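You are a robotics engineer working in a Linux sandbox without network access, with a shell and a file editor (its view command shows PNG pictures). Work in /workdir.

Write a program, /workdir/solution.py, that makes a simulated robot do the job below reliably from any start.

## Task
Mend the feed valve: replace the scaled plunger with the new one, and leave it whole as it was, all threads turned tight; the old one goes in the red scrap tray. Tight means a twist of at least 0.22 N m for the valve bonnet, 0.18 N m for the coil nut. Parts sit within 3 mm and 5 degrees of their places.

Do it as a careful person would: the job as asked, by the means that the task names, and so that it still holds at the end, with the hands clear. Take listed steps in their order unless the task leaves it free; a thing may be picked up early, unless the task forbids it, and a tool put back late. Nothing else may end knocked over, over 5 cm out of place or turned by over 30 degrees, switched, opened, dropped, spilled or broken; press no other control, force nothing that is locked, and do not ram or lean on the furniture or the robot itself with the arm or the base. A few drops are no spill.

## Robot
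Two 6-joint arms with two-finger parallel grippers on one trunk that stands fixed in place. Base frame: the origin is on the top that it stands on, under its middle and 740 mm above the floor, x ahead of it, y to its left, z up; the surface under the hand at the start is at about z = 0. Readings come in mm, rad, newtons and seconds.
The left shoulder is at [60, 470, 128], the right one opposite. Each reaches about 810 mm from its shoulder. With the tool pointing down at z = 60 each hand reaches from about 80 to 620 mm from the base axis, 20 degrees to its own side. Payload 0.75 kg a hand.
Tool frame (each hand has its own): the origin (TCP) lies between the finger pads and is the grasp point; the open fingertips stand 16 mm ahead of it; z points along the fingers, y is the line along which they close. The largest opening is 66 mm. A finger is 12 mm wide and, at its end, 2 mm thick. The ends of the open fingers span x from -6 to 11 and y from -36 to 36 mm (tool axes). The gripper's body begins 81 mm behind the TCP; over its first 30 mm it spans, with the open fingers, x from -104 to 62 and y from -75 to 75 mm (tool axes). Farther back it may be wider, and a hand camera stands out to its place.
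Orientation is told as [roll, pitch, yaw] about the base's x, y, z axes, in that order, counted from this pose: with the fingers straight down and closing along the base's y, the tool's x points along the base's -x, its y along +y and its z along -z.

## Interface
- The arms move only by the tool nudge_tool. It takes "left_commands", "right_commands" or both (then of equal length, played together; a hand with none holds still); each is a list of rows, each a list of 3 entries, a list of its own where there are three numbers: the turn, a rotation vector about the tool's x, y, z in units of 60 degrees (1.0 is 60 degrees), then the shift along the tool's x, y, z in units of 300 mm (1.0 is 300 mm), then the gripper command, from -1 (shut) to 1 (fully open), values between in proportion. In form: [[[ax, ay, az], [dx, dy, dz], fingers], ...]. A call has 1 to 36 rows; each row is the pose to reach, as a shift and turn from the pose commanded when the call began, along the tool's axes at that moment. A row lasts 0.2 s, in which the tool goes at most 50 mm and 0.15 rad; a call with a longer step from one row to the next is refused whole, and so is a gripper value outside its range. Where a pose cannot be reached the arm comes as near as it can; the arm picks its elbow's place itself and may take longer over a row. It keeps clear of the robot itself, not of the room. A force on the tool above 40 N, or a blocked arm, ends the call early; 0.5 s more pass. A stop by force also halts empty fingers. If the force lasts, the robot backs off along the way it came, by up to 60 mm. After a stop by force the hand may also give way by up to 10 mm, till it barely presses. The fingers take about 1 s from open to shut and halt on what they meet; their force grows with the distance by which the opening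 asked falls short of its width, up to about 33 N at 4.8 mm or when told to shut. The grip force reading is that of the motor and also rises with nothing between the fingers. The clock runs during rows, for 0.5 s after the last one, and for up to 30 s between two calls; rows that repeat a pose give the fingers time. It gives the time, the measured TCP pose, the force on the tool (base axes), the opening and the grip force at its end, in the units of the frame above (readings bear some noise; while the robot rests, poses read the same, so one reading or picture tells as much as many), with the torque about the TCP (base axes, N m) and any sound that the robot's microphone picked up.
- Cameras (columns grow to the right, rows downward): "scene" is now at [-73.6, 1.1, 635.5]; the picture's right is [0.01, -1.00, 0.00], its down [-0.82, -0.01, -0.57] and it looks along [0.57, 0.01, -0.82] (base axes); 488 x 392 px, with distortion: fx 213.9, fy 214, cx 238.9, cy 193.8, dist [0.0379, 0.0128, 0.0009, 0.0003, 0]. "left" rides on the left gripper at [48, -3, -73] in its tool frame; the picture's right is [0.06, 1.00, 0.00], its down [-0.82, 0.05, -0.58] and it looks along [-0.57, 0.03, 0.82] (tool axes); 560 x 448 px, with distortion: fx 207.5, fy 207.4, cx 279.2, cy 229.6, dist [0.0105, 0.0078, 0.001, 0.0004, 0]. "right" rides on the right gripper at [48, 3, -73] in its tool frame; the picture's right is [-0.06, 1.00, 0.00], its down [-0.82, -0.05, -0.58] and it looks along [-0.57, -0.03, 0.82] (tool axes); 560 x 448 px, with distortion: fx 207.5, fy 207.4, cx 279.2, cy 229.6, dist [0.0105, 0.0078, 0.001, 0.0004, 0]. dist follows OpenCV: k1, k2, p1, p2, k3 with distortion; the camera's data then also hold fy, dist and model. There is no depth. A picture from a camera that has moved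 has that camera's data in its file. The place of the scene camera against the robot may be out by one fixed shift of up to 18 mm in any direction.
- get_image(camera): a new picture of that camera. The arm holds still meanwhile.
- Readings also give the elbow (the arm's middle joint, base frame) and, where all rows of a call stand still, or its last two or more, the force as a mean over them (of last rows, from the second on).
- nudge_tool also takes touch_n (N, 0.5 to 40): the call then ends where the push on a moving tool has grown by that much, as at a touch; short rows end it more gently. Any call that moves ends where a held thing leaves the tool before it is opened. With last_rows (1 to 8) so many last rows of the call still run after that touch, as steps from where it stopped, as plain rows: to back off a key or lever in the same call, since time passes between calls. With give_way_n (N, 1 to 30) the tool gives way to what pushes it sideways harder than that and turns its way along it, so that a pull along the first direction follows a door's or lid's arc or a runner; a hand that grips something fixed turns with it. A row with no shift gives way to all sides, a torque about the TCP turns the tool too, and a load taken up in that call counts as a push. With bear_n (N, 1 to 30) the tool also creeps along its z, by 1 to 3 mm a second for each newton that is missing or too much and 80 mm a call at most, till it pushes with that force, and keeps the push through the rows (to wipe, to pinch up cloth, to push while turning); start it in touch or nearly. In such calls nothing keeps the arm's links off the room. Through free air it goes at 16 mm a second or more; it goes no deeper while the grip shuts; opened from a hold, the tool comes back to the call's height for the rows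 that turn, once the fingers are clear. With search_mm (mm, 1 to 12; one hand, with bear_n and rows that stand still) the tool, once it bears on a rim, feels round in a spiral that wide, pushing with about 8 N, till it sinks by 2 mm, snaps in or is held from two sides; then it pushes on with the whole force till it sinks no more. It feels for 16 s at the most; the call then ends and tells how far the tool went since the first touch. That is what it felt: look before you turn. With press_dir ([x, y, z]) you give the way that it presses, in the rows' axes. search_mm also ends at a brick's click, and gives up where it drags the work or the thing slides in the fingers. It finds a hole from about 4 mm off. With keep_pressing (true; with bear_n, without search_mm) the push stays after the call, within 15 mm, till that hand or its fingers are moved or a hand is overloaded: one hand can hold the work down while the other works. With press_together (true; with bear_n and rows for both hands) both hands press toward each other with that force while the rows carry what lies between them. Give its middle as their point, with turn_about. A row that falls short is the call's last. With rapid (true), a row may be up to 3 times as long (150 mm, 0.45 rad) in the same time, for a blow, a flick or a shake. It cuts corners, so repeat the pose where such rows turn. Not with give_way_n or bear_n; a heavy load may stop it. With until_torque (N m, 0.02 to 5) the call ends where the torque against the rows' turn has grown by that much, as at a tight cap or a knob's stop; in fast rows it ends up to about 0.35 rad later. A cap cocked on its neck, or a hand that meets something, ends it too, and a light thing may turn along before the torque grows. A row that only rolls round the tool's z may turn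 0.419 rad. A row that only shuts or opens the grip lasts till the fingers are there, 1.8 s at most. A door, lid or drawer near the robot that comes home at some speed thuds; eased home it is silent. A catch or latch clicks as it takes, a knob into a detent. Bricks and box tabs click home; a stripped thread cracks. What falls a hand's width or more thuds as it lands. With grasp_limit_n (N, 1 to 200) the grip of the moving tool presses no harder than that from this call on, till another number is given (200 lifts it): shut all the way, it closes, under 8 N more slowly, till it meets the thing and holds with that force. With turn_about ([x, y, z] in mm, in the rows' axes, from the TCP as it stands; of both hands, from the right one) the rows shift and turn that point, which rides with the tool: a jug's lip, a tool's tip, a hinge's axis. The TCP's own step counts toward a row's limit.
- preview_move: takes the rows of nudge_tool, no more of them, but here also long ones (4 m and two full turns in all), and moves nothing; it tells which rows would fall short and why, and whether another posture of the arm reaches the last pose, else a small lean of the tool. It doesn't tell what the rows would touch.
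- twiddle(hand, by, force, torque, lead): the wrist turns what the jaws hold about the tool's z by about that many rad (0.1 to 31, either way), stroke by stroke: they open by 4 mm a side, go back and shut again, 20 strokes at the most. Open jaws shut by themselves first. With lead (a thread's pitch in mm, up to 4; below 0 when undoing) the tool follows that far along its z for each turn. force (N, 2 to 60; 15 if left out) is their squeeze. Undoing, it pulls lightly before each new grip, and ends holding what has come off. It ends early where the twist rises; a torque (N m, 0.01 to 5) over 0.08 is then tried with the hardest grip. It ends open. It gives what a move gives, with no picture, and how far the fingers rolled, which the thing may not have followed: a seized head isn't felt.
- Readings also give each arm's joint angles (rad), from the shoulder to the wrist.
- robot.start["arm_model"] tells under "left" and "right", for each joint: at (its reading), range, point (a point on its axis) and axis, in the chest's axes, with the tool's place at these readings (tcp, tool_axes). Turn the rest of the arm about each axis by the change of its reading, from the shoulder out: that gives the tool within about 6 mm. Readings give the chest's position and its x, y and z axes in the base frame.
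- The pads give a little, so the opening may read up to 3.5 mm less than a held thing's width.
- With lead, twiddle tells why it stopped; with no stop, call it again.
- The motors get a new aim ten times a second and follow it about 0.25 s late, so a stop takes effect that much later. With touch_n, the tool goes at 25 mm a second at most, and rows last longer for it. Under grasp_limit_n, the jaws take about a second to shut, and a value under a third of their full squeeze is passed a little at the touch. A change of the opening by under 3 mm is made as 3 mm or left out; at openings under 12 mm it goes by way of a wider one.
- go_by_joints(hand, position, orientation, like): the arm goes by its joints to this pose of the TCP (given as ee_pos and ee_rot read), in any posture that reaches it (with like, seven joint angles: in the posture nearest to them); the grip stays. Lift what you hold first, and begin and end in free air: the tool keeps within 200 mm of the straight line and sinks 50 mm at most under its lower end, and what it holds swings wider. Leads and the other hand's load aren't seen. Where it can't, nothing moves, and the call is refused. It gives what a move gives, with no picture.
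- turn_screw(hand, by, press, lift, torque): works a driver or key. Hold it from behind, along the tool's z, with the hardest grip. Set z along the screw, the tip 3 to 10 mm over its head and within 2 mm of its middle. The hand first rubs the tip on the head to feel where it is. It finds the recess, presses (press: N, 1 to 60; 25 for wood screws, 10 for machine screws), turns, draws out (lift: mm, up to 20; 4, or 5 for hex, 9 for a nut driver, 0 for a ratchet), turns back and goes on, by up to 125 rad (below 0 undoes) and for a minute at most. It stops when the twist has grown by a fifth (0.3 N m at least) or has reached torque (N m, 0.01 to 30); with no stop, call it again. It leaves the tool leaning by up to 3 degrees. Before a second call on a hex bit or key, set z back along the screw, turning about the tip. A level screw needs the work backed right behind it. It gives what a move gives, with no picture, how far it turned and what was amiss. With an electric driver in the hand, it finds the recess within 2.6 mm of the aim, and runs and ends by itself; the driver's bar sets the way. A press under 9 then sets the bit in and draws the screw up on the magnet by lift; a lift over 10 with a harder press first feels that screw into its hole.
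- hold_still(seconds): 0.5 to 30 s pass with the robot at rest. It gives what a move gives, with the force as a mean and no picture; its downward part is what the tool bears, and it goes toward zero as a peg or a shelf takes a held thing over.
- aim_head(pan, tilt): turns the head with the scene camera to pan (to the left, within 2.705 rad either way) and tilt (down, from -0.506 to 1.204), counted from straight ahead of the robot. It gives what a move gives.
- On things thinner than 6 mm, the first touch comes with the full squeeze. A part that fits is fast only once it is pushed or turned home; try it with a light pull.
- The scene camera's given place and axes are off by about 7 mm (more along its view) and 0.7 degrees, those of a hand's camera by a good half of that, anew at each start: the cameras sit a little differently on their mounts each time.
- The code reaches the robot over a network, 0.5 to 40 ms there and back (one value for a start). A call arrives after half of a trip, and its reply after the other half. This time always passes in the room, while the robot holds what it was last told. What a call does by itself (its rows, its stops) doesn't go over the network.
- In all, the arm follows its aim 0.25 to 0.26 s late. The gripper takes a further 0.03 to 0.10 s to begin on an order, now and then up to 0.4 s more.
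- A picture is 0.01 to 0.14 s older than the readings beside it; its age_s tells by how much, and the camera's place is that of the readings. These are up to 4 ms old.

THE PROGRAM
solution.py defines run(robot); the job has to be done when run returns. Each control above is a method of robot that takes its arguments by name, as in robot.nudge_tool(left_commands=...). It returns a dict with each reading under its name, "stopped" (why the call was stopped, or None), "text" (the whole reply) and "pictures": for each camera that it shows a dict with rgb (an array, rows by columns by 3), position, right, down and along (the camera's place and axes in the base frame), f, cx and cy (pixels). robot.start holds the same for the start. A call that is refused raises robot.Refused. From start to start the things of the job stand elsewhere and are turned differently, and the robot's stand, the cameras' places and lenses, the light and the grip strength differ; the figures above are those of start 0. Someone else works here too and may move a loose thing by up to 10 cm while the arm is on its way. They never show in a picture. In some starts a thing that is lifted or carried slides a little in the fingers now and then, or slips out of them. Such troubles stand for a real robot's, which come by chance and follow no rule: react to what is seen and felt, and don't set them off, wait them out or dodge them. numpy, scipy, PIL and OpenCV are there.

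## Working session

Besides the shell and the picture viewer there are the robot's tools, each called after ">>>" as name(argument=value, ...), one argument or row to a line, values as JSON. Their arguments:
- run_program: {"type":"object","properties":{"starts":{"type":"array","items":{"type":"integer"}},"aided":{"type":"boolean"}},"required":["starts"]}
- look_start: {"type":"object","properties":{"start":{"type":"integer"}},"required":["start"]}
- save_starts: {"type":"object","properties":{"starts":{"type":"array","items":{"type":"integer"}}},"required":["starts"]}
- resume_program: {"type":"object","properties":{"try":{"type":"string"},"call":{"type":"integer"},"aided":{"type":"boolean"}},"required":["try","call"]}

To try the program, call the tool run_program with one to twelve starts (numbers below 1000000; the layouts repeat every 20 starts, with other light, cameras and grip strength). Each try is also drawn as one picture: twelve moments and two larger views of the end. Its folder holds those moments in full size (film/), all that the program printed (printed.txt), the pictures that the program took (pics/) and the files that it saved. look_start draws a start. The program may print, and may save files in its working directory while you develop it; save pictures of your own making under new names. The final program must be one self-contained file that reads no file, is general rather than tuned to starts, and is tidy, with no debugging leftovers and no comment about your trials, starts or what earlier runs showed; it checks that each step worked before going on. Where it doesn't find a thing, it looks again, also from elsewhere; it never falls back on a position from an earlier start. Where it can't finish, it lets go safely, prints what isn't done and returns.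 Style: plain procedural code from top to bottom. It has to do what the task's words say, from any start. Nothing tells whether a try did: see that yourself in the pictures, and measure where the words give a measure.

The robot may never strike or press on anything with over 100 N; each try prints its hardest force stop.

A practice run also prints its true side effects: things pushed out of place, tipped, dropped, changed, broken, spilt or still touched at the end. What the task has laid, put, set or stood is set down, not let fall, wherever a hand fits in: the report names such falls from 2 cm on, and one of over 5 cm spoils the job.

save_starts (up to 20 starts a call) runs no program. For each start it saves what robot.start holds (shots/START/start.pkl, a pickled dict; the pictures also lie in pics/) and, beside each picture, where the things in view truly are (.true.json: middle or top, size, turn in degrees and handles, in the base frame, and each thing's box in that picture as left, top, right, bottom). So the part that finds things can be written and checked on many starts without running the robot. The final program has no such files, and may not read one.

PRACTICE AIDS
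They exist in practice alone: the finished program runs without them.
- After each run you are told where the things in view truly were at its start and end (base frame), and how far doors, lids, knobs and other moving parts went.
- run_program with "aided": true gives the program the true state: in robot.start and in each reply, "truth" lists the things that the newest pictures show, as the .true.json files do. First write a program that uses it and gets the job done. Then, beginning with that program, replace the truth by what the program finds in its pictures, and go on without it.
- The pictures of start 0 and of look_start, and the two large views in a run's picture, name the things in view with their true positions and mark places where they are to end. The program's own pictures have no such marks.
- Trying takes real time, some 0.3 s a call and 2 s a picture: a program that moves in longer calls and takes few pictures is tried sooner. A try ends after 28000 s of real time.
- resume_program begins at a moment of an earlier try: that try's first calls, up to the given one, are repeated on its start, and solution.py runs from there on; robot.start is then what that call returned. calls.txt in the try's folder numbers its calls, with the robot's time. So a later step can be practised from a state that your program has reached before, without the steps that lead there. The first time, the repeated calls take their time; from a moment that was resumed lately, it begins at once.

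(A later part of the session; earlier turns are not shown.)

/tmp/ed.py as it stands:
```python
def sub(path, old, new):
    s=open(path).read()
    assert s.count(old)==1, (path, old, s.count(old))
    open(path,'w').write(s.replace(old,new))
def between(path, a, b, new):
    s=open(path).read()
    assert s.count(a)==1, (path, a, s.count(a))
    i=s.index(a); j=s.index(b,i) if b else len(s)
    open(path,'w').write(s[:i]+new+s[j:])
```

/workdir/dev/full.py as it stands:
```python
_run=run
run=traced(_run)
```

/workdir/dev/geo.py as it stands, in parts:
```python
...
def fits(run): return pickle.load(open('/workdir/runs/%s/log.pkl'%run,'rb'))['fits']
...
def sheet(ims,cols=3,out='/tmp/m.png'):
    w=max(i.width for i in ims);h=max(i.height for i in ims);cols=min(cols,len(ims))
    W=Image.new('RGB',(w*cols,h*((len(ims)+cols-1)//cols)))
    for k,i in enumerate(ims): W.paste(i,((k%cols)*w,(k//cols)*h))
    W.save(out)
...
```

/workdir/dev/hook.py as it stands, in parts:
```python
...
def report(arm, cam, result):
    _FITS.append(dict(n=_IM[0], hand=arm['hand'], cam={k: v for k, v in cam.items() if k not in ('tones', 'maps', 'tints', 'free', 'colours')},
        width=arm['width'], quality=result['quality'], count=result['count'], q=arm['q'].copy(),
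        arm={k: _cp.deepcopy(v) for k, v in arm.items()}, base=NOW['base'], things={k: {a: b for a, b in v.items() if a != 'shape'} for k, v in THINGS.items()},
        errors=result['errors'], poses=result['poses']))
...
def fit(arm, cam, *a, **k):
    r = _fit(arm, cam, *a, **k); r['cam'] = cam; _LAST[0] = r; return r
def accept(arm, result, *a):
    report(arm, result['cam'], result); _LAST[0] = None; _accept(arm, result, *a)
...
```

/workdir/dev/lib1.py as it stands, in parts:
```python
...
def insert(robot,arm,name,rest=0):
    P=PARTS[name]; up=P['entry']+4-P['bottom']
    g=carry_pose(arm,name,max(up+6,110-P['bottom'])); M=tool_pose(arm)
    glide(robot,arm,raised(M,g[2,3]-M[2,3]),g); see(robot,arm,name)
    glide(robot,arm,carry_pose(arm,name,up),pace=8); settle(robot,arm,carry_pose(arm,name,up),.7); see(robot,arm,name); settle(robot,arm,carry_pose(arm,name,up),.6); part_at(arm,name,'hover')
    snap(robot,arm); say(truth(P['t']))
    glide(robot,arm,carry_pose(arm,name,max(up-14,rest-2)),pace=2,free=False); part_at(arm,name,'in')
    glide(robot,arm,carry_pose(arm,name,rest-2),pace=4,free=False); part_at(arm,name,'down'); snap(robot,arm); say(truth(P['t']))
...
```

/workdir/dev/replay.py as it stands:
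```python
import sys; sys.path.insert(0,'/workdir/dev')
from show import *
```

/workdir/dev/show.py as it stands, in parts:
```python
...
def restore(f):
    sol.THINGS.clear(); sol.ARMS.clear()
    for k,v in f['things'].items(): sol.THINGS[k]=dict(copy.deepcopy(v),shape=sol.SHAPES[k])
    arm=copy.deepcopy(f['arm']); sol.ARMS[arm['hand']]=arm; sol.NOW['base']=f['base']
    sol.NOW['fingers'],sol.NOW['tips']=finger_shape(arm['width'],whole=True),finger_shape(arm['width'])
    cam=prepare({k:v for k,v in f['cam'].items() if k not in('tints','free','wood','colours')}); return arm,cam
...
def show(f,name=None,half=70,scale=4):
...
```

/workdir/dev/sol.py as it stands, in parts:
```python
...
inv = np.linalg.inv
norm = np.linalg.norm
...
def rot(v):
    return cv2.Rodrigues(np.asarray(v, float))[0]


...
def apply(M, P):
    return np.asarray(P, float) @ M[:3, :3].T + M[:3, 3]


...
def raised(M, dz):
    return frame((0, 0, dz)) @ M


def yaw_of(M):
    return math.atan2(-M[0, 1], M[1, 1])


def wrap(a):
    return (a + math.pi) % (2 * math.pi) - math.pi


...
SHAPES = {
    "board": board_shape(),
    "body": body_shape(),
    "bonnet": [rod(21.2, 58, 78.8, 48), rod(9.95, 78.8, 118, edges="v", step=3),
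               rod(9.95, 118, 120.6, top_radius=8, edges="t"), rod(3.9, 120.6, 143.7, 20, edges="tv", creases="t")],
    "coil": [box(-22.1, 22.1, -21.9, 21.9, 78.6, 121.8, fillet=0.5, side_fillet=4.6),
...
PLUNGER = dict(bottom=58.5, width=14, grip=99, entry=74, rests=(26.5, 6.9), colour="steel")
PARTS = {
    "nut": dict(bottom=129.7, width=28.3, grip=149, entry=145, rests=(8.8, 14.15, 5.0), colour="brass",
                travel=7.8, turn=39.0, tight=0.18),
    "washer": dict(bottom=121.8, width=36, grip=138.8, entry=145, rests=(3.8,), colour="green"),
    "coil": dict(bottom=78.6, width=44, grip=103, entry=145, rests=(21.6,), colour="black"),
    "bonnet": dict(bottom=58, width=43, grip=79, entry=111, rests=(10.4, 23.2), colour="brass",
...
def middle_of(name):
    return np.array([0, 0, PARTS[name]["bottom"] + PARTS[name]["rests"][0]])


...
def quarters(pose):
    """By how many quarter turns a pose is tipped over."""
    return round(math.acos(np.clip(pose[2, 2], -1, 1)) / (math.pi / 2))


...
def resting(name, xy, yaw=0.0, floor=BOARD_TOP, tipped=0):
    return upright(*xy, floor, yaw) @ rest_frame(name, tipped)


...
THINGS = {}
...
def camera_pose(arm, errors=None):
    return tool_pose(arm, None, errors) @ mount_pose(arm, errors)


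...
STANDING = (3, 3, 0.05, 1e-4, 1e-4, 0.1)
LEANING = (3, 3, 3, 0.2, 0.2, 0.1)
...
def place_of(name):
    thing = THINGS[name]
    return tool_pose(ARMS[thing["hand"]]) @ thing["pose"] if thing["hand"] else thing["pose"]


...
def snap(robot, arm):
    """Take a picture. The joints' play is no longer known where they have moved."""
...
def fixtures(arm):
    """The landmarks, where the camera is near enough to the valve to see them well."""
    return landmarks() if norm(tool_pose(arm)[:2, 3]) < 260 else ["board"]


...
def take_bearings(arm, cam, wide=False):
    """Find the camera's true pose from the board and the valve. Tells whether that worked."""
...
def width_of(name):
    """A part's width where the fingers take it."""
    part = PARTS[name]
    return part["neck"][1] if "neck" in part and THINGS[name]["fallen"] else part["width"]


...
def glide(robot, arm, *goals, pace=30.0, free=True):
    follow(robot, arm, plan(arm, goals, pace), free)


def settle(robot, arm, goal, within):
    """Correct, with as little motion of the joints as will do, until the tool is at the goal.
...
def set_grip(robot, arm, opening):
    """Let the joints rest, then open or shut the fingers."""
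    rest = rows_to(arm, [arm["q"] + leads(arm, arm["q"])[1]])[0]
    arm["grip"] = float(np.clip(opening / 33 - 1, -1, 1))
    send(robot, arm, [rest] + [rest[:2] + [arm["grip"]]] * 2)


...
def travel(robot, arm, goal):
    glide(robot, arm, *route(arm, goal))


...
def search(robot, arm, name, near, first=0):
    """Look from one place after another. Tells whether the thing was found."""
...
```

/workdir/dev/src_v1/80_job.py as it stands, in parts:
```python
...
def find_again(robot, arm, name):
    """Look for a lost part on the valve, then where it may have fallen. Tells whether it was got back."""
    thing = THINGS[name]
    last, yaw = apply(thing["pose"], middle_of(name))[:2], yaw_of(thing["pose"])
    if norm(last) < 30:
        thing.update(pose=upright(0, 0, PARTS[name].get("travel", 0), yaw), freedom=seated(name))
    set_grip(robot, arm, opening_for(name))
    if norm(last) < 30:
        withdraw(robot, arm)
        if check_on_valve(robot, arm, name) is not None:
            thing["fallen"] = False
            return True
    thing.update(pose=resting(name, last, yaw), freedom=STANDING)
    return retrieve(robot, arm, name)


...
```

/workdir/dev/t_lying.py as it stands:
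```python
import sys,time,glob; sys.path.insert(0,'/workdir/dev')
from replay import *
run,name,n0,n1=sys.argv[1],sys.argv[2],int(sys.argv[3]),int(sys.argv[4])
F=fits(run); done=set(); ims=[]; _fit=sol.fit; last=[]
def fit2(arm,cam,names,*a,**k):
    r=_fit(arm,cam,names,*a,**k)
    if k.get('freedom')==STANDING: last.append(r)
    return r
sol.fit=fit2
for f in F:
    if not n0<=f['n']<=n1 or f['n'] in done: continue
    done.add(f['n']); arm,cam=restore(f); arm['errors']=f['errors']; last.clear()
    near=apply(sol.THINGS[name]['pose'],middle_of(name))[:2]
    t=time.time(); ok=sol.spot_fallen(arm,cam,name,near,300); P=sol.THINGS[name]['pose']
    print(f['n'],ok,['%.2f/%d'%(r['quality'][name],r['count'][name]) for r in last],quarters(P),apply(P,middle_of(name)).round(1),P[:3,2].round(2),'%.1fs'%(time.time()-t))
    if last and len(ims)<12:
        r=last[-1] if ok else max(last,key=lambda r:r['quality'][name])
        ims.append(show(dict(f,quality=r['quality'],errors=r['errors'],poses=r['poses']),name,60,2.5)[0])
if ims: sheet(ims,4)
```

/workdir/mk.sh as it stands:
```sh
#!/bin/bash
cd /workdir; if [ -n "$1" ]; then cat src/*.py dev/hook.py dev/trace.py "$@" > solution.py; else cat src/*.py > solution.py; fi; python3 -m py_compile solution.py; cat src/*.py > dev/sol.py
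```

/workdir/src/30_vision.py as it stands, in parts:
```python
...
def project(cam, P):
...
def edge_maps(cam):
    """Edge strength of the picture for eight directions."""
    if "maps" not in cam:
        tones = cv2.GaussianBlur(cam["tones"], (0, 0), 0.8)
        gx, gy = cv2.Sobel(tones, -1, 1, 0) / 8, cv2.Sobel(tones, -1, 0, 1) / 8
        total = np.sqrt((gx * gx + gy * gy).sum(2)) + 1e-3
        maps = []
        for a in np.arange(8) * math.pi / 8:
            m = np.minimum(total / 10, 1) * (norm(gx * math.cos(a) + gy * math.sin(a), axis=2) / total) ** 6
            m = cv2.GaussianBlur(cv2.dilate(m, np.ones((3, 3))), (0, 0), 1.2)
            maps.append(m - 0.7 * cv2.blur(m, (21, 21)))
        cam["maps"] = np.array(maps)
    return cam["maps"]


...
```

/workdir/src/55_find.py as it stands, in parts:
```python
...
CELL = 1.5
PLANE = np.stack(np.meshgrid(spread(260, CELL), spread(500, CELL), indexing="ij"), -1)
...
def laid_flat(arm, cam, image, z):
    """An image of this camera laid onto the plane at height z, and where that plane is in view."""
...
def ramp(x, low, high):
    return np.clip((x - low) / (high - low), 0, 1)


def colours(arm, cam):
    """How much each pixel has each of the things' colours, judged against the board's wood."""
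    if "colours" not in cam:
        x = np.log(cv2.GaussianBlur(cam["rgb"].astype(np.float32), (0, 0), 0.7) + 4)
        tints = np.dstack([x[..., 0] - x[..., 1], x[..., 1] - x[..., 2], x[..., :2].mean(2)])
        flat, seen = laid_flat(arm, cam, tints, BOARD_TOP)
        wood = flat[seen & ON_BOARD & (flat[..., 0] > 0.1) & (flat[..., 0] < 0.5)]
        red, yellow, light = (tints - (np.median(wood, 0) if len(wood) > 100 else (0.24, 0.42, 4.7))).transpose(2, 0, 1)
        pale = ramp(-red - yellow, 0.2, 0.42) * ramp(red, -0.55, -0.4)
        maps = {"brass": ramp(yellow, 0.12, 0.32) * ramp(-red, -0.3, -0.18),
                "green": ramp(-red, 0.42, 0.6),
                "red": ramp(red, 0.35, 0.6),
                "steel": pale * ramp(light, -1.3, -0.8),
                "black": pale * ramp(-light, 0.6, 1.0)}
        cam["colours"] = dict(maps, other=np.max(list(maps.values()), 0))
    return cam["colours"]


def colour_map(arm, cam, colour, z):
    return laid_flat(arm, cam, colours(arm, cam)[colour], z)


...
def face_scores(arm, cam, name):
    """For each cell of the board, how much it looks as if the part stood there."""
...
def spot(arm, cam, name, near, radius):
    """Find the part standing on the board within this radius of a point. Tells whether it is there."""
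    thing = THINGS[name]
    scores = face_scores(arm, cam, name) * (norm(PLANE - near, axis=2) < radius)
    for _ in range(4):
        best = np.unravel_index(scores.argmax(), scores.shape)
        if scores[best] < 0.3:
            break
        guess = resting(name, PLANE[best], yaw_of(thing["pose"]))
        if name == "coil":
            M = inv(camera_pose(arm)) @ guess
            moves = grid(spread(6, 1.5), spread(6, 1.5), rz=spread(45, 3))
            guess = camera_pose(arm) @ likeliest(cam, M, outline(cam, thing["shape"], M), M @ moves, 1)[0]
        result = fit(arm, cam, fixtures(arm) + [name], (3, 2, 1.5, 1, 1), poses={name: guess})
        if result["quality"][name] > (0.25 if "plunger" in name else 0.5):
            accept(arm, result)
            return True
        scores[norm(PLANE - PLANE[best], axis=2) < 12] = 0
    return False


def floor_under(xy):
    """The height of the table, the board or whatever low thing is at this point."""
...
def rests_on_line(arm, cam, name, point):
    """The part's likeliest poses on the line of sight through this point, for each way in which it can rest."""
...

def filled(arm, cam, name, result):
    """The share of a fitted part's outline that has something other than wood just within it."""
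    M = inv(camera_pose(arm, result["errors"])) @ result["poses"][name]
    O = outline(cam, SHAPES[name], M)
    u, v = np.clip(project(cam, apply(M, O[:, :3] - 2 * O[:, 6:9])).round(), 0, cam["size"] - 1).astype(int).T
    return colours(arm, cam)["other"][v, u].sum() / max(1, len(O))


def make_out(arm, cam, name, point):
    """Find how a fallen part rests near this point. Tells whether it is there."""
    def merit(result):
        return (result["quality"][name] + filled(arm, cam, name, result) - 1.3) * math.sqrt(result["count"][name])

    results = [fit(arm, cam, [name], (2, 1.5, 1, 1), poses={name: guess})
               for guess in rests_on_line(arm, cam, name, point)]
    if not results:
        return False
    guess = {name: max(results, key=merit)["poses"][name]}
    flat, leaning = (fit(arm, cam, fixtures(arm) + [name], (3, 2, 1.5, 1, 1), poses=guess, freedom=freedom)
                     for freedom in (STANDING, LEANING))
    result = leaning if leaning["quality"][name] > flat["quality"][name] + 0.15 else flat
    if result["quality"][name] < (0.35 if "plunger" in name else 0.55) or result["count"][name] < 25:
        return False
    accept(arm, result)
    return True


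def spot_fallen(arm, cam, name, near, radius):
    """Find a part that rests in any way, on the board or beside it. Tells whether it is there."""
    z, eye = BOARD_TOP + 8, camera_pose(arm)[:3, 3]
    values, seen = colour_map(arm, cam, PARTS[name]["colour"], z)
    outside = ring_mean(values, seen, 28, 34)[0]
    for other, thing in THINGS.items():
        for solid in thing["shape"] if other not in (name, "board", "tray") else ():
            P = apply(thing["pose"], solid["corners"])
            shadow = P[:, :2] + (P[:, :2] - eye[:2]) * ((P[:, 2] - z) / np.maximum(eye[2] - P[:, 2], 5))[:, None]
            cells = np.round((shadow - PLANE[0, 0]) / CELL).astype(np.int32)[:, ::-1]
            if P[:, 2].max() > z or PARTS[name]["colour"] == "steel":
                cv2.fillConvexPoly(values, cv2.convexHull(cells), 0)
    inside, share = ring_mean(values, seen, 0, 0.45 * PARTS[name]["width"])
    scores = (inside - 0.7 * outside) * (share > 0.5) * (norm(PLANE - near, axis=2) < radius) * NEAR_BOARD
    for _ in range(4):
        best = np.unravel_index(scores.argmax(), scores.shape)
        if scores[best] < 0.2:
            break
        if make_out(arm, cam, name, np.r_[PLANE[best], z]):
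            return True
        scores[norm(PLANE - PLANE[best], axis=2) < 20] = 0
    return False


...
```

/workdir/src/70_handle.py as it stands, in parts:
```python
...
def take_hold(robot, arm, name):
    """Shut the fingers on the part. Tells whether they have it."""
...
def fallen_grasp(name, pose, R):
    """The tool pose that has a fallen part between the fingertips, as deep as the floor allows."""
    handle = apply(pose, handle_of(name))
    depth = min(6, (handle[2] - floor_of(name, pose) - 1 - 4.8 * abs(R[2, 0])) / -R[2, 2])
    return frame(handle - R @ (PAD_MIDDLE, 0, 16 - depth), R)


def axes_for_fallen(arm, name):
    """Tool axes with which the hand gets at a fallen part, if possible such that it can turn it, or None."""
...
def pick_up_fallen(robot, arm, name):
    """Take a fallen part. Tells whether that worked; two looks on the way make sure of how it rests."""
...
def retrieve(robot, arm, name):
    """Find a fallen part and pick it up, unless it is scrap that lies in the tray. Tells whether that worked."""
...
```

View /tmp/m.png

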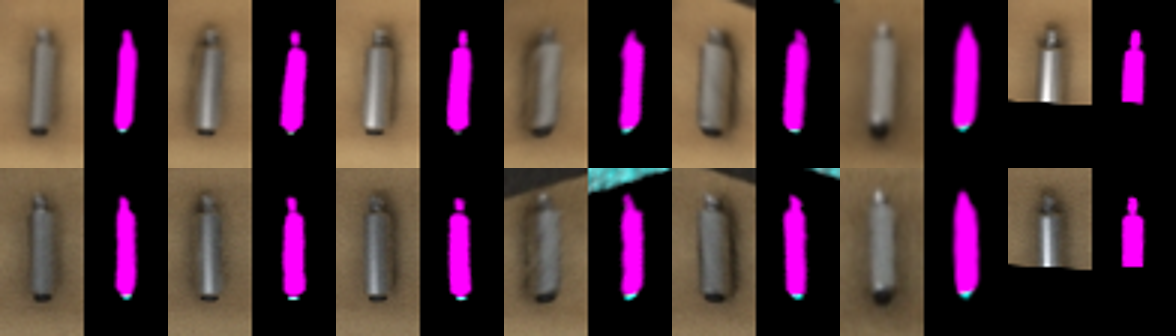

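```bash
cd /workdir && cat > /tmp/e4.py <<'EOF'
import sys,re; sys.path.insert(0,'/tmp')
from ed import *
p='src/55_find.py'
between(p,'def filled(','    results = [fit(','''def without_shadows(arm, cam):
    """The picture with its edges toned down, but for those of grey things."""
    if "plain" not in cam:
        grey = cv2.GaussianBlur(colours(arm, cam)["grey"], (0, 0), 0.8)
        cam["plain"] = dict(cam, tones=np.dstack([0.3 * cam["tones"], 40 * grey]).astype(np.float32), maps=None)
    return cam["plain"]


def make_out(arm, cam, name, point):
    """Find how a fallen part rests near this point. Tells whether it is there."""
    def merit(result):
        return (result["quality"][name] - 0.4) * math.sqrt(result["count"][name])

    if "plunger" in name:
        cam = without_shadows(arm, cam)
''')
sub(p,'''        maps = {"brass": ramp(yellow, 0.12, 0.32) * ramp(-red, -0.3, -0.18),
''','''        maps = {"brass": ramp(yellow, 0.12, 0.32) * ramp(-red, -0.3, -0.18),
                "grey": ramp(-red - yellow, 0.05, 0.55) * ramp(red, -0.55, -0.4),
''')
sub(p,'''        cam["colours"] = dict(maps, other=np.max(list(maps.values()), 0))''','''        cam["colours"] = dict(maps, other=np.max([m for k, m in maps.items() if k != "grey"], 0))''')
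sub('src/30_vision.py','''    if "maps" not in cam:''','''    if cam.get("maps") is None:''')
sub('dev/hook.py',"'free', 'colours')","'free', 'colours', 'plain')")
EOF
python3 /tmp/e4.py && ./mk.sh dev/full.py && python3 dev/t_lying.py 043_start1 'new plunger' 40 60; python3 dev/t_lying.py 043_start7 'new plunger' 37 60
```

```text
42 False ['0.17/110', '0.25/90', '0.10/39', '0.12/39'] 0 [ -57.6 -103.3   38.5] [0. 0. 1.] 2.7s
44 False ['0.16/104', '0.20/102', '0.13/36', '0.10/40'] 0 [ -57.6 -103.3   38.5] [0. 0. 1.] 3.0s
46 False ['0.19/104', '0.10/38', '0.11/39', '0.13/89'] 0 [ -57.6 -103.3   38.5] [0. 0. 1.] 2.7s
48 False ['0.63/18', '0.12/16', '0.00/14', '0.18/84'] 0 [ -57.6 -103.3   38.5] [0. 0. 1.] 2.4s
50 False ['0.00/6', '0.00/24', '0.00/25', '0.33/87'] 0 [ -57.6 -103.3   38.5] [0. 0. 1.] 2.2s
52 True ['0.38/81'] 1 [ -24.9 -105.2   18.9] [ 1.   -0.04 -0.  ] 0.7s
54 False ['0.26/44', '0.30/63', '0.00/0', '0.20/18'] 0 [ -57.6 -103.3   38.5] [0. 0. 1.] 2.4s
39 False ['0.29/90', '0.28/90', '0.19/37', '0.14/39'] 0 [ -54.9 -117.1   38.5] [0. 0. 1.] 2.5s
41 False ['0.24/104', '0.17/13', '0.10/38', '0.33/46'] 0 [ -54.9 -117.1   38.5] [0. 0. 1.] 2.6s
43 False ['0.12/89', '0.22/104', '0.07/66', '0.26/16'] 0 [ -54.9 -117.1   38.5] [0. 0. 1.] 2.5s
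45 True ['0.37/77'] 1 [ -29.4 -113.8   18.8] [ 1.    0.01 -0.  ] 0.7s
47 True ['0.38/87'] 1 [ -29.7 -115.9   18.8] [1.   0.04 0.  ] 0.7s
49 True ['0.39/110'] 1 [ -32.  -114.6   18.2] [-1.   -0.01  0.01] 0.7s
51 False ['0.26/42', '0.20/50', '0.30/28', '0.05/12'] 0 [ -54.9 -117.1   38.5] [0. 0. 1.] 2.4s
```

```bash
cd /workdir && cat > /tmp/e5.py <<'EOF'
import sys,re; sys.path.insert(0,'/tmp')
from ed import *
p='src/55_find.py'
between(p,'def without_shadows(','def spot_fallen(','''def overlap(arm, cam, name, result):
    """How well a fitted part covers the grey patch there: their common area over their joint area."""
    grey, M = colours(arm, cam)["grey"], inv(camera_pose(arm, result["errors"])) @ result["poses"][name]
    drawn = np.zeros(grey.shape, np.uint8)
    for solid in SHAPES[name]:
        corners = project(cam, apply(M, solid["corners"]))
        cv2.fillConvexPoly(drawn, cv2.convexHull(corners.round().astype(np.int32)), 1)
    around = cv2.dilate(drawn, np.ones((25, 25))) * cam["free"]
    return (grey * drawn * around).sum() / max(50, (np.maximum(grey, drawn) * around).sum())


def make_out(arm, cam, name, point):
    """Find how a fallen part rests near this point. Tells whether it is there.

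    A plunger's edges are faint, so it is judged by its colour."""
    def merit(result):
        if "plunger" in name:
            return overlap(arm, cam, name, result)
        return (result["quality"][name] - 0.4) * math.sqrt(result["count"][name])

    results = [fit(arm, cam, [name], (2, 1.5, 1, 1), poses={name: guess})
               for guess in rests_on_line(arm, cam, name, point)]
    if not results:
        return False
    guess = {name: max(results, key=merit)["poses"][name]}
    flat, leaning = (fit(arm, cam, fixtures(arm) + [name], (3, 2, 1.5, 1, 1), poses=guess, freedom=freedom)
                     for freedom in (STANDING, LEANING))
    result = leaning if leaning["quality"][name] > flat["quality"][name] + 0.15 else flat
    likeness = merit(result) if "plunger" in name else result["quality"][name]
    if likeness < 0.55 or result["count"][name] < 25:
        return False
    accept(arm, result)
    return True


''')
sub(p,'''                "grey": ramp(-red - yellow, 0.05, 0.55) * ramp(red, -0.55, -0.4),
''','')
sub(p,'''        cam["colours"] = dict(maps, other=np.max([m for k, m in maps.items() if k != "grey"], 0))''','''        cam["colours"] = dict(maps, grey=pale, other=np.max(list(maps.values()), 0))''')
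sub('src/30_vision.py','''    if cam.get("maps") is None:''','''    if "maps" not in cam:''')
sub('dev/t_lying.py',"last.append(r)","last.append(r); r['ov']=sol.overlap(arm,cam,names[-1],r)")
sub('dev/t_lying.py',"'%.2f/%d'%(r['quality'][name],r['count'][name])","'%.2f/%d/%.2f'%(r['quality'][name],r['count'][name],r['ov'])")
EOF
python3 /tmp/e5.py && ./mk.sh dev/full.py && python3 dev/t_lying.py 043_start1 'new plunger' 40 60; python3 dev/t_lying.py 043_start7 'new plunger' 37 60
```

```text
42 False ['0.48/90/0.51', '0.32/110/0.52', '0.05/71/0.23', '0.03/73/0.18'] 0 [ -57.6 -103.3   38.5] [0. 0. 1.] 2.5s
44 True ['0.39/104/0.62'] 1 [ -32.1 -104.8   18.8] [ 1.   -0.09 -0.  ] 0.7s
46 False ['0.32/103/0.54', '0.09/110/0.20', '0.03/77/0.24', '0.28/103/0.50'] 0 [ -57.6 -103.3   38.5] [0. 0. 1.] 2.5s
48 True ['0.00/0/0.72', '0.04/25/0.62'] 1 [-176.1  -95.8    6.9] [ 0.  1. -0.] 1.1s
50 True ['0.05/21/0.62', '0.05/34/0.63'] 1 [-176.2 -312.4    6.9] [-0.  1.  0.] 1.1s
52 True ['0.44/106/0.60'] 0 [ -46.9 -107.6   38.5] [0. 0. 1.] 0.7s
54 True ['0.38/33/0.63'] 1 [ -44.1 -103.7   18.8] [-1.   -0.03 -0.  ] 0.6s
39 True ['0.56/90/0.57'] 1 [ -29.8 -113.1   18.9] [ 1.   -0.01 -0.  ] 0.7s
41 True ['0.47/104/0.62'] 1 [ -29.4 -113.4   18.8] [ 1.    0.02 -0.  ] 0.7s
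43 True ['0.46/103/0.44', '0.51/104/0.60'] 1 [ -29.4 -114.4   18.8] [ 1.    0.02 -0.  ] 1.2s
45 False ['0.46/79/0.51', '0.71/10/0.76', '0.01/10/0.60', '0.02/15/0.58'] 0 [ -54.9 -117.1   38.5] [0. 0. 1.] 2.2s
47 False ['0.49/90/0.53', '0.00/0/0.51', '0.05/74/0.22', '0.03/80/0.19'] 0 [ -54.9 -117.1   38.5] [0. 0. 1.] 2.2s
49 True ['0.38/80/0.64'] 1 [ -23.4 -113.4   18.9] [ 1.    0.01 -0.  ] 0.6s
51 False ['0.44/71/0.51', '0.33/56/0.40', '0.20/44/0.46', '0.13/81/0.24'] 0 [ -54.9 -117.1   38.5] [0. 0. 1.] 2.3s
```

```bash
cd /workdir && ls -d runs/*/pics | tr '\n' ' '; for r in runs/03[0-8]*; do echo -n "$r:$(grep -c 'old plunger' $r/trace.txt 2>/dev/null) "; done
```

```text
runs/002_start1/pics runs/043_start1/pics runs/043_start6/pics runs/043_start7/pics runs/030_start11:11 runs/030_start12:11 runs/030_start13:11 runs/030_start14:11 runs/030_start15:11 runs/030_start16:11 runs/030_start17:11 runs/030_start19:11 runs/030_start6:11 runs/031_start17: runs/032_start5: runs/033_start6:11 runs/034_start16:11 runs/034_start17:11 runs/034_start18:0 runs/034_start19:11 runs/034_start20:11 runs/034_start21:11 runs/034_start22:11 runs/034_start23:11 runs/034_start5:11 runs/034_start9:11 runs/035_start5:0 runs/036_start18:0 runs/036_start4:0 runs/036_start5:0 runs/037_start38:0 runs/038_start38:11 
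```

```bash
cd /workdir && cat > /tmp/e6.py <<'EOF'
import sys,re; sys.path.insert(0,'/tmp')
from ed import *
p='src/55_find.py'
between(p,'def overlap(','def spot_fallen(','''def overlap(arm, cam, name, pose):
    """How well a part at this pose covers the grey patch there: their common area over their joint area."""
    grey, M = colours(arm, cam)["grey"], inv(camera_pose(arm)) @ pose
    drawn = np.zeros(grey.shape, np.uint8)
    for solid in SHAPES[name]:
        corners = project(cam, apply(M, solid["corners"]))
        cv2.fillConvexPoly(drawn, cv2.convexHull(corners.round().astype(np.int32)), 1)
    around = cv2.dilate(drawn, np.ones((25, 25))) * cam["free"]
    return (grey * drawn * around).sum() / max(50, (np.maximum(grey, drawn) * around).sum())


def make_out_plunger(arm, cam, name, point):
    """A plunger's edges are faint, so its pose is taken from its patch of grey. Tells whether it is there."""
    floor = floor_under(point[:2])
    grey, seen = colour_map(arm, cam, "grey", floor + PLUNGER["rests"][1])
    labels = cv2.connectedComponents(((grey > 0.5) & seen).astype(np.uint8))[1]
    near = labels[(labels > 0) & (norm(PLANE - point[:2], axis=2) < 15)]
    patch = PLANE[labels == np.bincount(near).argmax()] if len(near) else ()
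    if not 120 < len(patch) * CELL ** 2 < 1600:
        return False
    middle = patch.mean(0)
    axis = np.linalg.svd(patch - middle, full_matrices=False)[2][0]
    poses = []
    for way in (axis, -axis):
        poses += [resting(name, middle + way * shift, math.atan2(way[1], way[0]), floor, 1) for shift in (1, 2.5, 4)]
        poses += [resting(name, middle + way * shift, 0.0, floor) for shift in range(0, 36, 2)]
    likeness, pose = max(((overlap(arm, cam, name, pose), pose) for pose in poses), key=lambda pair: pair[0])
    if likeness < 0.55:
        return False
    THINGS[name]["pose"] = pose
    return True


def make_out(arm, cam, name, point):
    """Find how a fallen part rests near this point. Tells whether it is there."""
    def merit(result):
        return (result["quality"][name] - 0.4) * math.sqrt(result["count"][name])

    if "plunger" in name:
        return make_out_plunger(arm, cam, name, point)
    results = [fit(arm, cam, [name], (2, 1.5, 1, 1), poses={name: guess})
               for guess in rests_on_line(arm, cam, name, point)]
    if not results:
        return False
    guess = {name: max(results, key=merit)["poses"][name]}
    flat, leaning = (fit(arm, cam, fixtures(arm) + [name], (3, 2, 1.5, 1, 1), poses=guess, freedom=freedom)
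                     for freedom in (STANDING, LEANING))
    result = leaning if leaning["quality"][name] > flat["quality"][name] + 0.15 else flat
    if result["quality"][name] < 0.55 or result["count"][name] < 25:
        return False
    accept(arm, result)
    return True


''')
open('dev/t_lying.py','w').write('''import sys,time,glob; sys.path.insert(0,'/workdir/dev')
from replay import *
run,name,n0,n1=sys.argv[1],sys.argv[2],int(sys.argv[3]),int(sys.argv[4])
F=fits(run); done=set(); ims=[]; _ov=sol.overlap; last=[]
def ov(arm,cam,name,pose):
    r=_ov(arm,cam,name,pose); last.append((quarters(pose),round(yaw_of(pose),1),r)); return r
sol.overlap=ov
for f in F:
    if not n0<=f['n']<=n1 or f['n'] in done: continue
    done.add(f['n']); arm,cam=restore(f); arm['errors']=f['errors']; last.clear()
    near=apply(sol.THINGS[name]['pose'],middle_of(name))[:2]
    t=time.time(); ok=sol.spot_fallen(arm,cam,name,near,300); P=sol.THINGS[name]['pose']; b={}
    for k,y,r in last: b[k,y]=max(b.get((k,y),0),round(r,2))
    print(f['n'],ok,' '.join('%d/%.1f:%.2f'%(*k,v) for k,v in b.items()),'->',quarters(P),apply(P,middle_of(name)).round(1),P[:3,2].round(2),'%.1fs'%(time.time()-t))
    if len(ims)<12:
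        ims.append(show(dict(f,quality={name:0},poses={**f['poses'],name:P}),name,60,2.5)[0])
if ims: sheet(ims,4)
''')
EOF
python3 /tmp/e6.py && ./mk.sh dev/full.py && python3 dev/t_lying.py 043_start1 'new plunger' 40 60; python3 dev/t_lying.py 043_start7 'new plunger' 37 60
```

```text
42 False 1/-0.1:0.54 0/-0.0:0.46 1/3.1:0.53 -> 0 [ -57.6 -103.3   38.5] [0. 0. 1.] 0.3s
44 True 1/-0.1:0.61 0/-0.0:0.31 1/3.1:0.60 -> 1 [ -33.  -106.    18.8] [ 1.   -0.06  0.  ] 0.1s
46 True 1/-0.1:0.62 0/-0.0:0.31 1/3.1:0.59 -> 1 [ -30.9 -104.9   18.8] [ 1.   -0.08  0.  ] 0.1s
48 True 1/1.6:0.58 0/-0.0:0.48 1/-1.6:0.58 -> 1 [-174.7  -82.     6.9] [0.01 1.   0.  ] 0.1s
50 False 1/-0.0:0.47 0/-0.0:0.29 1/3.1:0.50 -> 0 [ -57.6 -103.3   38.5] [0. 0. 1.] 0.2s
52 True 1/-0.0:0.63 0/-0.0:0.64 1/3.1:0.64 -> 0 [ -46.2 -105.1   38.4] [0. 0. 1.] 0.1s
54 True 1/-0.0:0.59 0/-0.0:0.60 1/3.1:0.58 -> 0 [ -30.  -105.4   38.4] [0. 0. 1.] 0.1s
39 True 1/0.0:0.58 0/-0.0:0.48 1/-3.1:0.55 -> 1 [ -28.8 -114.7   18.9] [1.   0.01 0.  ] 0.1s
41 True 1/0.0:0.61 0/-0.0:0.31 1/-3.1:0.60 -> 1 [ -31.7 -114.7   18.9] [1.   0.01 0.  ] 0.1s
43 True 1/0.0:0.58 0/-0.0:0.31 1/-3.1:0.58 -> 1 [ -35.6 -113.6   18.8] [-1.   -0.02  0.  ] 0.1s
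45 False 1/-0.1:0.41 0/-0.0:0.45 1/3.1:0.41 1/1.6:0.48 1/-1.6:0.48 -> 0 [ -54.9 -117.1   38.5] [0. 0. 1.] 0.4s
47 False 1/0.0:0.43 0/-0.0:0.29 1/-3.1:0.44 -> 0 [ -54.9 -117.1   38.5] [0. 0. 1.] 0.2s
49 True 1/0.0:0.65 0/-0.0:0.65 1/-3.1:0.65 -> 1 [ -30.6 -114.6   18.8] [-1.   -0.02  0.  ] 0.1s
51 True 1/-0.0:0.58 0/-0.0:0.60 1/-3.1:0.56 -> 0 [ -24.9 -114.    38.5] [0. 0. 1.] 0.1s
```

```bash
cd /workdir && cat > /tmp/e7.py <<'EOF'
import sys,re; sys.path.insert(0,'/tmp')
from ed import *
p='src/55_find.py'
between(p,'def overlap(','def make_out(','''def make_out_plunger(arm, cam, name, point):
    """Find a lying plunger as a slim grey patch whose darker end is its seal. Tells whether it is there."""
    floor = floor_under(point[:2])
    z = floor + PLUNGER["rests"][1]
    grey, seen = colour_map(arm, cam, "grey", z)
    labels = cv2.connectedComponents(((grey > 0.5) & seen).astype(np.uint8))[1]
    near = labels[(labels > 0) & (norm(PLANE - point[:2], axis=2) < 15)]
    if len(near) < 20:
        return False
    patch = labels == np.bincount(near).argmax()
    centre = PLANE[patch].mean(0)
    axis = np.linalg.svd(PLANE[patch] - centre, full_matrices=False)[2][0]
    along, off = (PLANE - centre) @ axis, abs((PLANE - centre) @ (-axis[1], axis[0]))
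    low, high = along[patch].min(), along[patch].max()
    whole = seen[cv2.dilate(patch.astype(np.uint8), np.ones((3, 3))) > 0].all()
    if not (whole and floor > 0 and 38 < high - low < 62 and 4 < off[patch].max() < 12):
        return False
    light = laid_flat(arm, cam, cam["tones"][..., 0], z)[0]
    if light[(off < 3) & (abs(along - high) < 4)].min() < light[(off < 3) & (abs(along - low) < 4)].min():
        axis, low = -axis, -high
    THINGS[name]["pose"] = resting(name, centre + axis * (low + 25), math.atan2(axis[1], axis[0]), floor, 1)
    return True


''')
open('dev/t_lying.py','w').write('''import sys,time,glob; sys.path.insert(0,'/workdir/dev')
from replay import *
run,name,n0,n1=sys.argv[1],sys.argv[2],int(sys.argv[3]),int(sys.argv[4])
F=fits(run); done=set(); ims=[]
for f in F:
    if not n0<=f['n']<=n1 or f['n'] in done: continue
    done.add(f['n']); arm,cam=restore(f); arm['errors']=f['errors']
    near=apply(sol.THINGS[name]['pose'],middle_of(name))[:2]
    t=time.time(); ok=sol.spot_fallen(arm,cam,name,near,300); P=sol.THINGS[name]['pose']
    if len(sys.argv)>5 and not ok: P=resting(name,eval(sys.argv[5]))
    print(f['n'],ok,'->',quarters(P),apply(P,middle_of(name)).round(1),P[:3,2].round(2),'%.1fs'%(time.time()-t))
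    if len(ims)<12:
        ims.append(show(dict(f,quality={name:0},poses={**f['poses'],name:P}),name,60,2.5)[0])
if ims: sheet(ims,4)
''')
p='src/70_handle.py'
between(p,'def pick_up_fallen(','def retrieve(','''def pick_up_fallen(robot, arm, name):
    """Take a fallen part. Tells whether that worked; looks on the way make sure of how it rests."""
    thing = THINGS[name]
    set_grip(robot, arm, width_of(name) + 16)
    R = axes_for_fallen(arm, name)
    if R is None:
        return False
    travel(robot, arm, raised(fallen_grasp(name, thing["pose"], R), 55))
    for from_above in (True,) if "plunger" in name else (True, False):
        before, cam = thing["pose"], snap(robot, arm)
        middle = apply(before, middle_of(name))
        if from_above:
            take_bearings(arm, cam)
        if not make_out(arm, cam, name, middle) or quarters(thing["pose"]) != quarters(before):
            return False
        turn = wrap(yaw_of(thing["pose"]) - yaw_of(before))
        if abs(turn) > 0.4 or norm(apply(thing["pose"], middle_of(name)) - middle) > 15:
            return False
        R = rot((0, 0, turn)) @ R
        goal = fallen_grasp(name, thing["pose"], R)
        if from_above:
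            glide(robot, arm, raised(goal, 25), goal, pace=12)
    return settle(robot, arm, goal, 0.9) and take_hold(robot, arm, name)


''')
EOF
python3 /tmp/e7.py && ./mk.sh dev/full.py && python3 dev/t_lying.py 043_start1 'new plunger' 40 60; python3 dev/t_lying.py 043_start7 'new plunger' 37 60;  python3 dev/t_lying.py 043_start6 'new plunger' 37 50
```

```text
42 True -> 1 [ -32.1 -105.9   18.8] [ 1.   -0.06  0.  ] 0.1s
44 True -> 1 [ -33.6 -105.9   18.8] [ 1.   -0.06  0.  ] 0.1s
46 True -> 1 [ -32.1 -104.8   18.8] [ 1.   -0.08  0.  ] 0.1s
48 False -> 0 [ -57.6 -103.3   38.5] [0. 0. 1.] 0.2s
50 False -> 0 [ -57.6 -103.3   38.5] [0. 0. 1.] 0.2s
52 True -> 1 [ -32.1 -105.8   18.8] [ 1.   -0.05  0.  ] 0.1s
54 False -> 0 [ -57.6 -103.3   38.5] [0. 0. 1.] 0.2s
39 True -> 1 [ -30.5 -114.7   18.9] [1.   0.01 0.  ] 0.1s
41 True -> 1 [ -30.5 -114.7   18.9] [1.   0.01 0.  ] 0.1s
43 True -> 1 [ -30.5 -113.4   18.8] [1.   0.02 0.  ] 0.1s
45 False -> 0 [ -54.9 -117.1   38.5] [0. 0. 1.] 0.2s
47 False -> 0 [ -54.9 -117.1   38.5] [0. 0. 1.] 0.2s
49 True -> 1 [ -29.  -114.6   18.8] [1.   0.02 0.  ] 0.1s
51 False -> 0 [ -54.9 -117.1   38.5] [0. 0. 1.] 0.2s
48 False -> 0 [-80.1  22.2  38.5] [ 0. -0.  1.] 0.2s
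50 True -> 1 [-62.9  42.4  18.8] [0.86 0.51 0.  ] 0.1s
```

```bash
cd /workdir && sed -n '14,60p' runs/043_start6/trace.txt | cut -c1-170; python3 - <<'EOF'
import json,glob
for f in glob.glob('/workdir/shots/6/pics/*scene.true.json'):
    for t in json.load(open(f)) if isinstance(json.load(open(f)),list) else json.load(open(f))['things']: print(t.get('name'),t.get('centre'))
EOF
python3 dev/t_lying.py 043_start6 'new plunger' 37 90
```

```text
[19] take_bearings r = True boa 0.72 bod 0.70 bon 0.31 coi 0.65
[21] take_bearings r = True boa 0.68 bod 0.79 bon 0.48 coi 0.88 was 0.76 nut 0.83
[23] take_bearings r = True boa 0.79 bod 0.69 bon 0.34 coi 0.85 was 0.90 nut 0.77
[25] take_bearings r = True boa 0.66 bod 0.82 bon 0.68 coi 0.91 was 0.73 nut 0.76
[25] > search r new plunger
[27] take_bearings r = True boa 0.70 bod 0.83 bon 0.41 coi 1.00
[27] spot r new plunger = True boa 0.72 bod 0.81 bon 0.54 coi 1.00 new 0.61 at [-80.2  21.7  12. ] tilt [-0.  0.]
[27] > pick_up r new plunger
[30] spot r new plunger = True boa 0.78 bod 0.76 bon 0.35 coi 0.94 was 0.72 nut 0.59 new 0.43 at [-80.1  22.   12. ] tilt [-0.  0.]
[32] inspect r new plunger = True boa 0.86 bod 0.78 bon 0.40 coi 0.74 new 0.50 at [-80.1  22.2  12. ] tilt [ 0. -0.]
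[44] settle r = None [ -2.5  -3.7 -18.5]
[46] take_hold r new plunger = False 34.4
[48] spot r new plunger = False boa 0.58 bod 0.82 bon 0.31 coi 0.92 was 0.69 nut 0.67 new 0.06 at [-80.1  22.2  12. ] tilt [ 0. -0.]
[48] > search r new plunger
[50] take_bearings r = True boa 0.65 bod 0.84 bon 0.57 coi 0.80 was 0.71 nut 0.80
[50] spot r new plunger = True boa 0.66 bod 0.84 bon 0.63 coi 0.81 was 0.75 nut 0.81 new 0.27 at [-68.3  38.9  12. ] tilt [ 0. -0.]
[52] spot r new plunger = False boa 0.61 bod 0.82 bon 0.12 coi 0.98 new 0.06 at [-68.3  38.9  12. ] tilt [ 0. -0.]
[52] > search r new plunger
[54] take_bearings r = True boa 0.69 bod 0.82 coi 0.96 was 0.60 nut 0.87
[54] spot r new plunger = True boa 0.69 bod 0.81 coi 0.98 was 0.67 nut 0.93 new 0.28 at [-65.5  41.3  12. ] tilt [ 0. -0.]
[56] spot r new plunger = False boa 0.64 bod 0.82 bon 0.24 coi 0.98 was 0.17 new 0.05 at [-65.5  41.3  12. ] tilt [ 0. -0.]
[56] > search r new plunger
[58] take_bearings r = True boa 0.64 bod 0.83 bon 0.24 coi 0.97 was 0.64
[58] spot r new plunger = True boa 0.65 bod 0.84 bon 0.27 coi 0.97 was 0.70 new 0.35 at [-62.3  42.7  12. ] tilt [0. 0.]
[60] spot r new plunger = False boa 0.66 bod 0.88 bon 0.17 coi 0.97 was 0.21 new 0.05 at [-62.3  42.7  12. ] tilt [0. 0.]
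[60] > search r new plunger
[62] take_bearings r = True boa 0.63 bod 0.83 bon 0.24 coi 0.82
[62] spot r new plunger = True boa 0.65 bod 0.84 bon 0.17 coi 0.82 new 0.25 at [-64.3  41.6  12. ] tilt [ 0. -0.]
[64] spot r new plunger = False boa 0.74 bod 0.84 bon 0.30 coi 0.97 was 0.10 new 0.16 at [-64.3  41.6  12. ] tilt [ 0. -0.]
[64] > search r new plunger
[66] take_bearings r = True boa 0.66 bod 0.84 bon 0.37 coi 0.89
[66] spot r new plunger = True boa 0.66 bod 0.84 bon 0.37 coi 0.89 new 0.26 at [-55.6  51.   12. ] tilt [ 0. -0.]
new plunger [275.0, 2.0, 38.0]
valve coil [360.0, -20.0, 101.0]
coil washer [355.0, -20.0, 126.0]
valve bonnet [355.0, -20.0, 102.0]
coil nut [355.0, -20.0, 137.0]
red scrap tray None
feed valve body [355.0, -20.0, 43.0]
red scrap tray [405.0, 190.0, 26.0]
valve kit board [355.0, -20.0, 14.0]
valve leaflet [646.0, 189.0, 133.0]
red plug [224.0, 438.0, 7.0]
red lead [381.0, 451.0, 3.0]
red plug [224.0, 462.0, 7.0]
48 False -> 0 [-80.1  22.2  38.5] [ 0. -0.  1.] 0.2s
50 True -> 1 [-62.9  42.4  18.8] [0.86 0.51 0.  ] 0.1s
52 False -> 0 [-68.3  38.9  38.5] [ 0. -0.  1.] 0.2s
54 True -> 1 [-63.3  41.6  18.8] [0.86 0.5  0.  ] 0.1s
56 False -> 0 [-65.5  41.3  38.5] [ 0. -0.  1.] 0.2s
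58 True -> 1 [-62.9  41.9  18.8] [0.86 0.51 0.  ] 0.1s
60 False -> 0 [-62.3  42.7  38.5] [0. 0. 1.] 0.2s
62 True -> 1 [-62.7  42.   18.8] [0.86 0.5  0.  ] 0.1s
64 False -> 0 [-64.3  41.6  38.5] [ 0. -0.  1.] 0.2s
66 True -> 1 [-63.3  41.5  18.8] [0.86 0.51 0.  ] 0.1s
```

View /tmp/m.png

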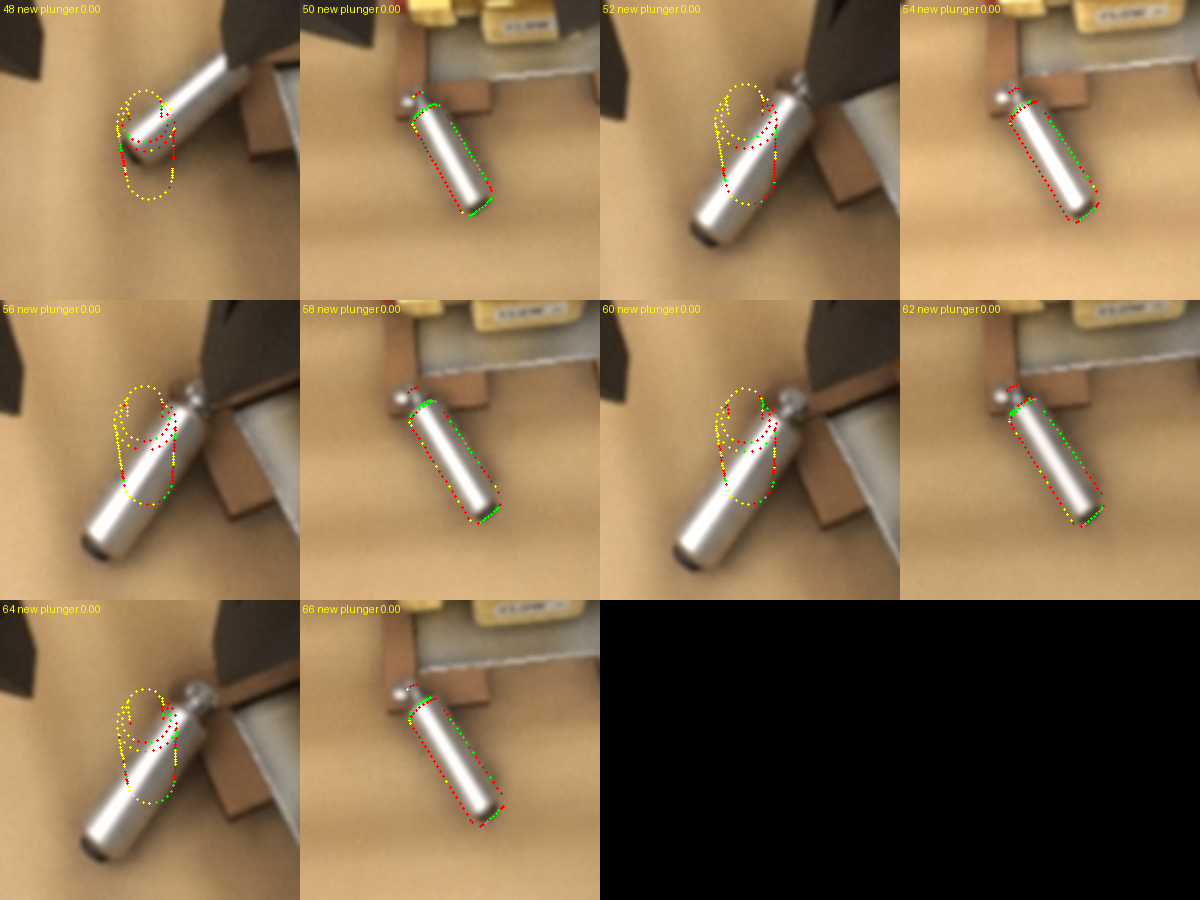

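```bash
cd /workdir && cat > /tmp/e8.py <<'EOF'
import sys,re; sys.path.insert(0,'/tmp')
from ed import *
p='src/55_find.py'
sub(p,'''    scores = face_scores(arm, cam, name) * (norm(PLANE - near, axis=2) < radius)
    for _ in range(4):
''','''    scores = face_scores(arm, cam, name) * (norm(PLANE - near, axis=2) < radius)
    for other in PARTS.keys() - {name}:
        scores *= norm(PLANE - apply(place_of(other), middle_of(other))[:2], axis=2) > 25
    for _ in range(4):
''')
sub(p,'''    """Find a part that rests in any way, on the board or beside it. Tells whether it is there."""''','''    """Find a part that has fallen, on the board or beside it. Tells whether it is there."""''')
p='src/80_job.py'
sub(p,'''    return retrieve(robot, arm, name)
''','''    if retrieve(robot, arm, name):
        return True
    thing["fallen"] = False
    return "plunger" in name and search(robot, arm, name, last)
''')
EOF
python3 /tmp/e8.py && echo "SEED=1; run=injected(['old plunger','new plunger'])" > /tmp/j.py; ./mk.sh dev/inject.py /tmp/j.py
```

```text
(no output)
```

>>> run_program(
  starts=[3],
)

```text
start 3: the program ran to its end; ended at 1430 s after 884 calls; force stops 0; side effects: scaled plunger was dropped, not set down; picture: runs/044_start3/film.png
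truly, at the start (base frame, mm): new plunger middle [299.0, -128.0, 38.0], turned -34.0 degrees; valve coil middle [360.0, -20.0, 101.0], turned -90.0 degrees; coil washer middle [355.0, -20.0, 126.0], turned -90.0 degrees; valve bonnet middle [355.0, -20.0, 102.0], turned -90.0 degrees; coil nut middle [355.0, -20.0, 137.0], turned -90.0 degrees; red scrap tray top [405.0, 190.0, 16.0], turned -180.0 degrees; feed valve body middle [355.0, -20.0, 43.0], turned -90.0 degrees; valve kit board middle [355.0, -20.0, 14.0], turned -90.0 degrees; red scrap tray middle [405.0, 190.0, 26.0], turned -90.0 degrees; valve leaflet middle [637.0, 195.0, 133.0], turned -90.0 degrees; red plug middle [224.0, 438.0, 7.0], turned -90.0 degrees
truly, at the end (base frame, mm): new plunger middle [299.0, -128.0, 38.0], turned -34.0 degrees; valve coil middle [315.0, -259.0, 34.0], turned -90.0 degrees; coil washer middle [235.0, -215.0, 16.0], turned -89.0 degrees; valve bonnet middle [237.0, -305.0, 56.0], turned 16.0 degrees; coil nut middle [400.0, -170.0, 19.0], turned 133.0 degrees; scaled plunger middle [378.0, 89.0, 19.0], turned 153.0 degrees; red scrap tray top [405.0, 190.0, 16.0], turned -180.0 degrees; feed valve body middle [355.0, -20.0, 43.0], turned -90.0 degrees; valve kit board middle [355.0, -20.0, 14.0], turned -90.0 degrees; red scrap tray middle [405.0, 190.0, 26.0], turned -90.0 degrees; valve leaflet middle [637.0, 195.0, 133.0], turned -90.0 degrees; blue work t-shirt middle [358.0, -558.0, 48.0], its own corners (two of the hem, then the upper outer ends) [[349.0, -465.0, 9.0], [377.0, -568.0, 6.0], [228.0, -477.0, 16.0], [417.0, -489.0, 5.0]], the middle of its top edge [326.0, -667.0, 9.0], 12% lying open; white laundry tote middle [335.0, -566.0, 38.0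], turned -180.0 degrees; red lead middle [381.0, 451.0, 3.0]; red plug middle [224.0, 438.0, 7.0], turned -90.0 degrees; red plug middle [224.0, 462.0, 7.0], turned -90.0 degrees
[203] DROP old plunger [ 23.  87. 162.]
  [204] heard: thud
the old plunger has slipped out; looking for it
the old plunger could not be picked up; looking for it
the old plunger could not be picked up; looking for it
the old plunger could not be picked up; looking for it
the old plunger could not be picked up; looking for it
the old plunger could not be picked up; looking for it
the old plunger could not be picked up; looking for it
the old plunger could not be picked up; looking for it
the old plunger could not be picked up; looking for it
the old plunger could not be picked up; looking for it
Stopping: too much has gone wrong with the old plunger
[877] FAILED at ['move_part']
Not done: put the old plunger in the scrap tray; put in the new plunger; refit the bonnet; refit the coil; refit the washer; refit the nut
```

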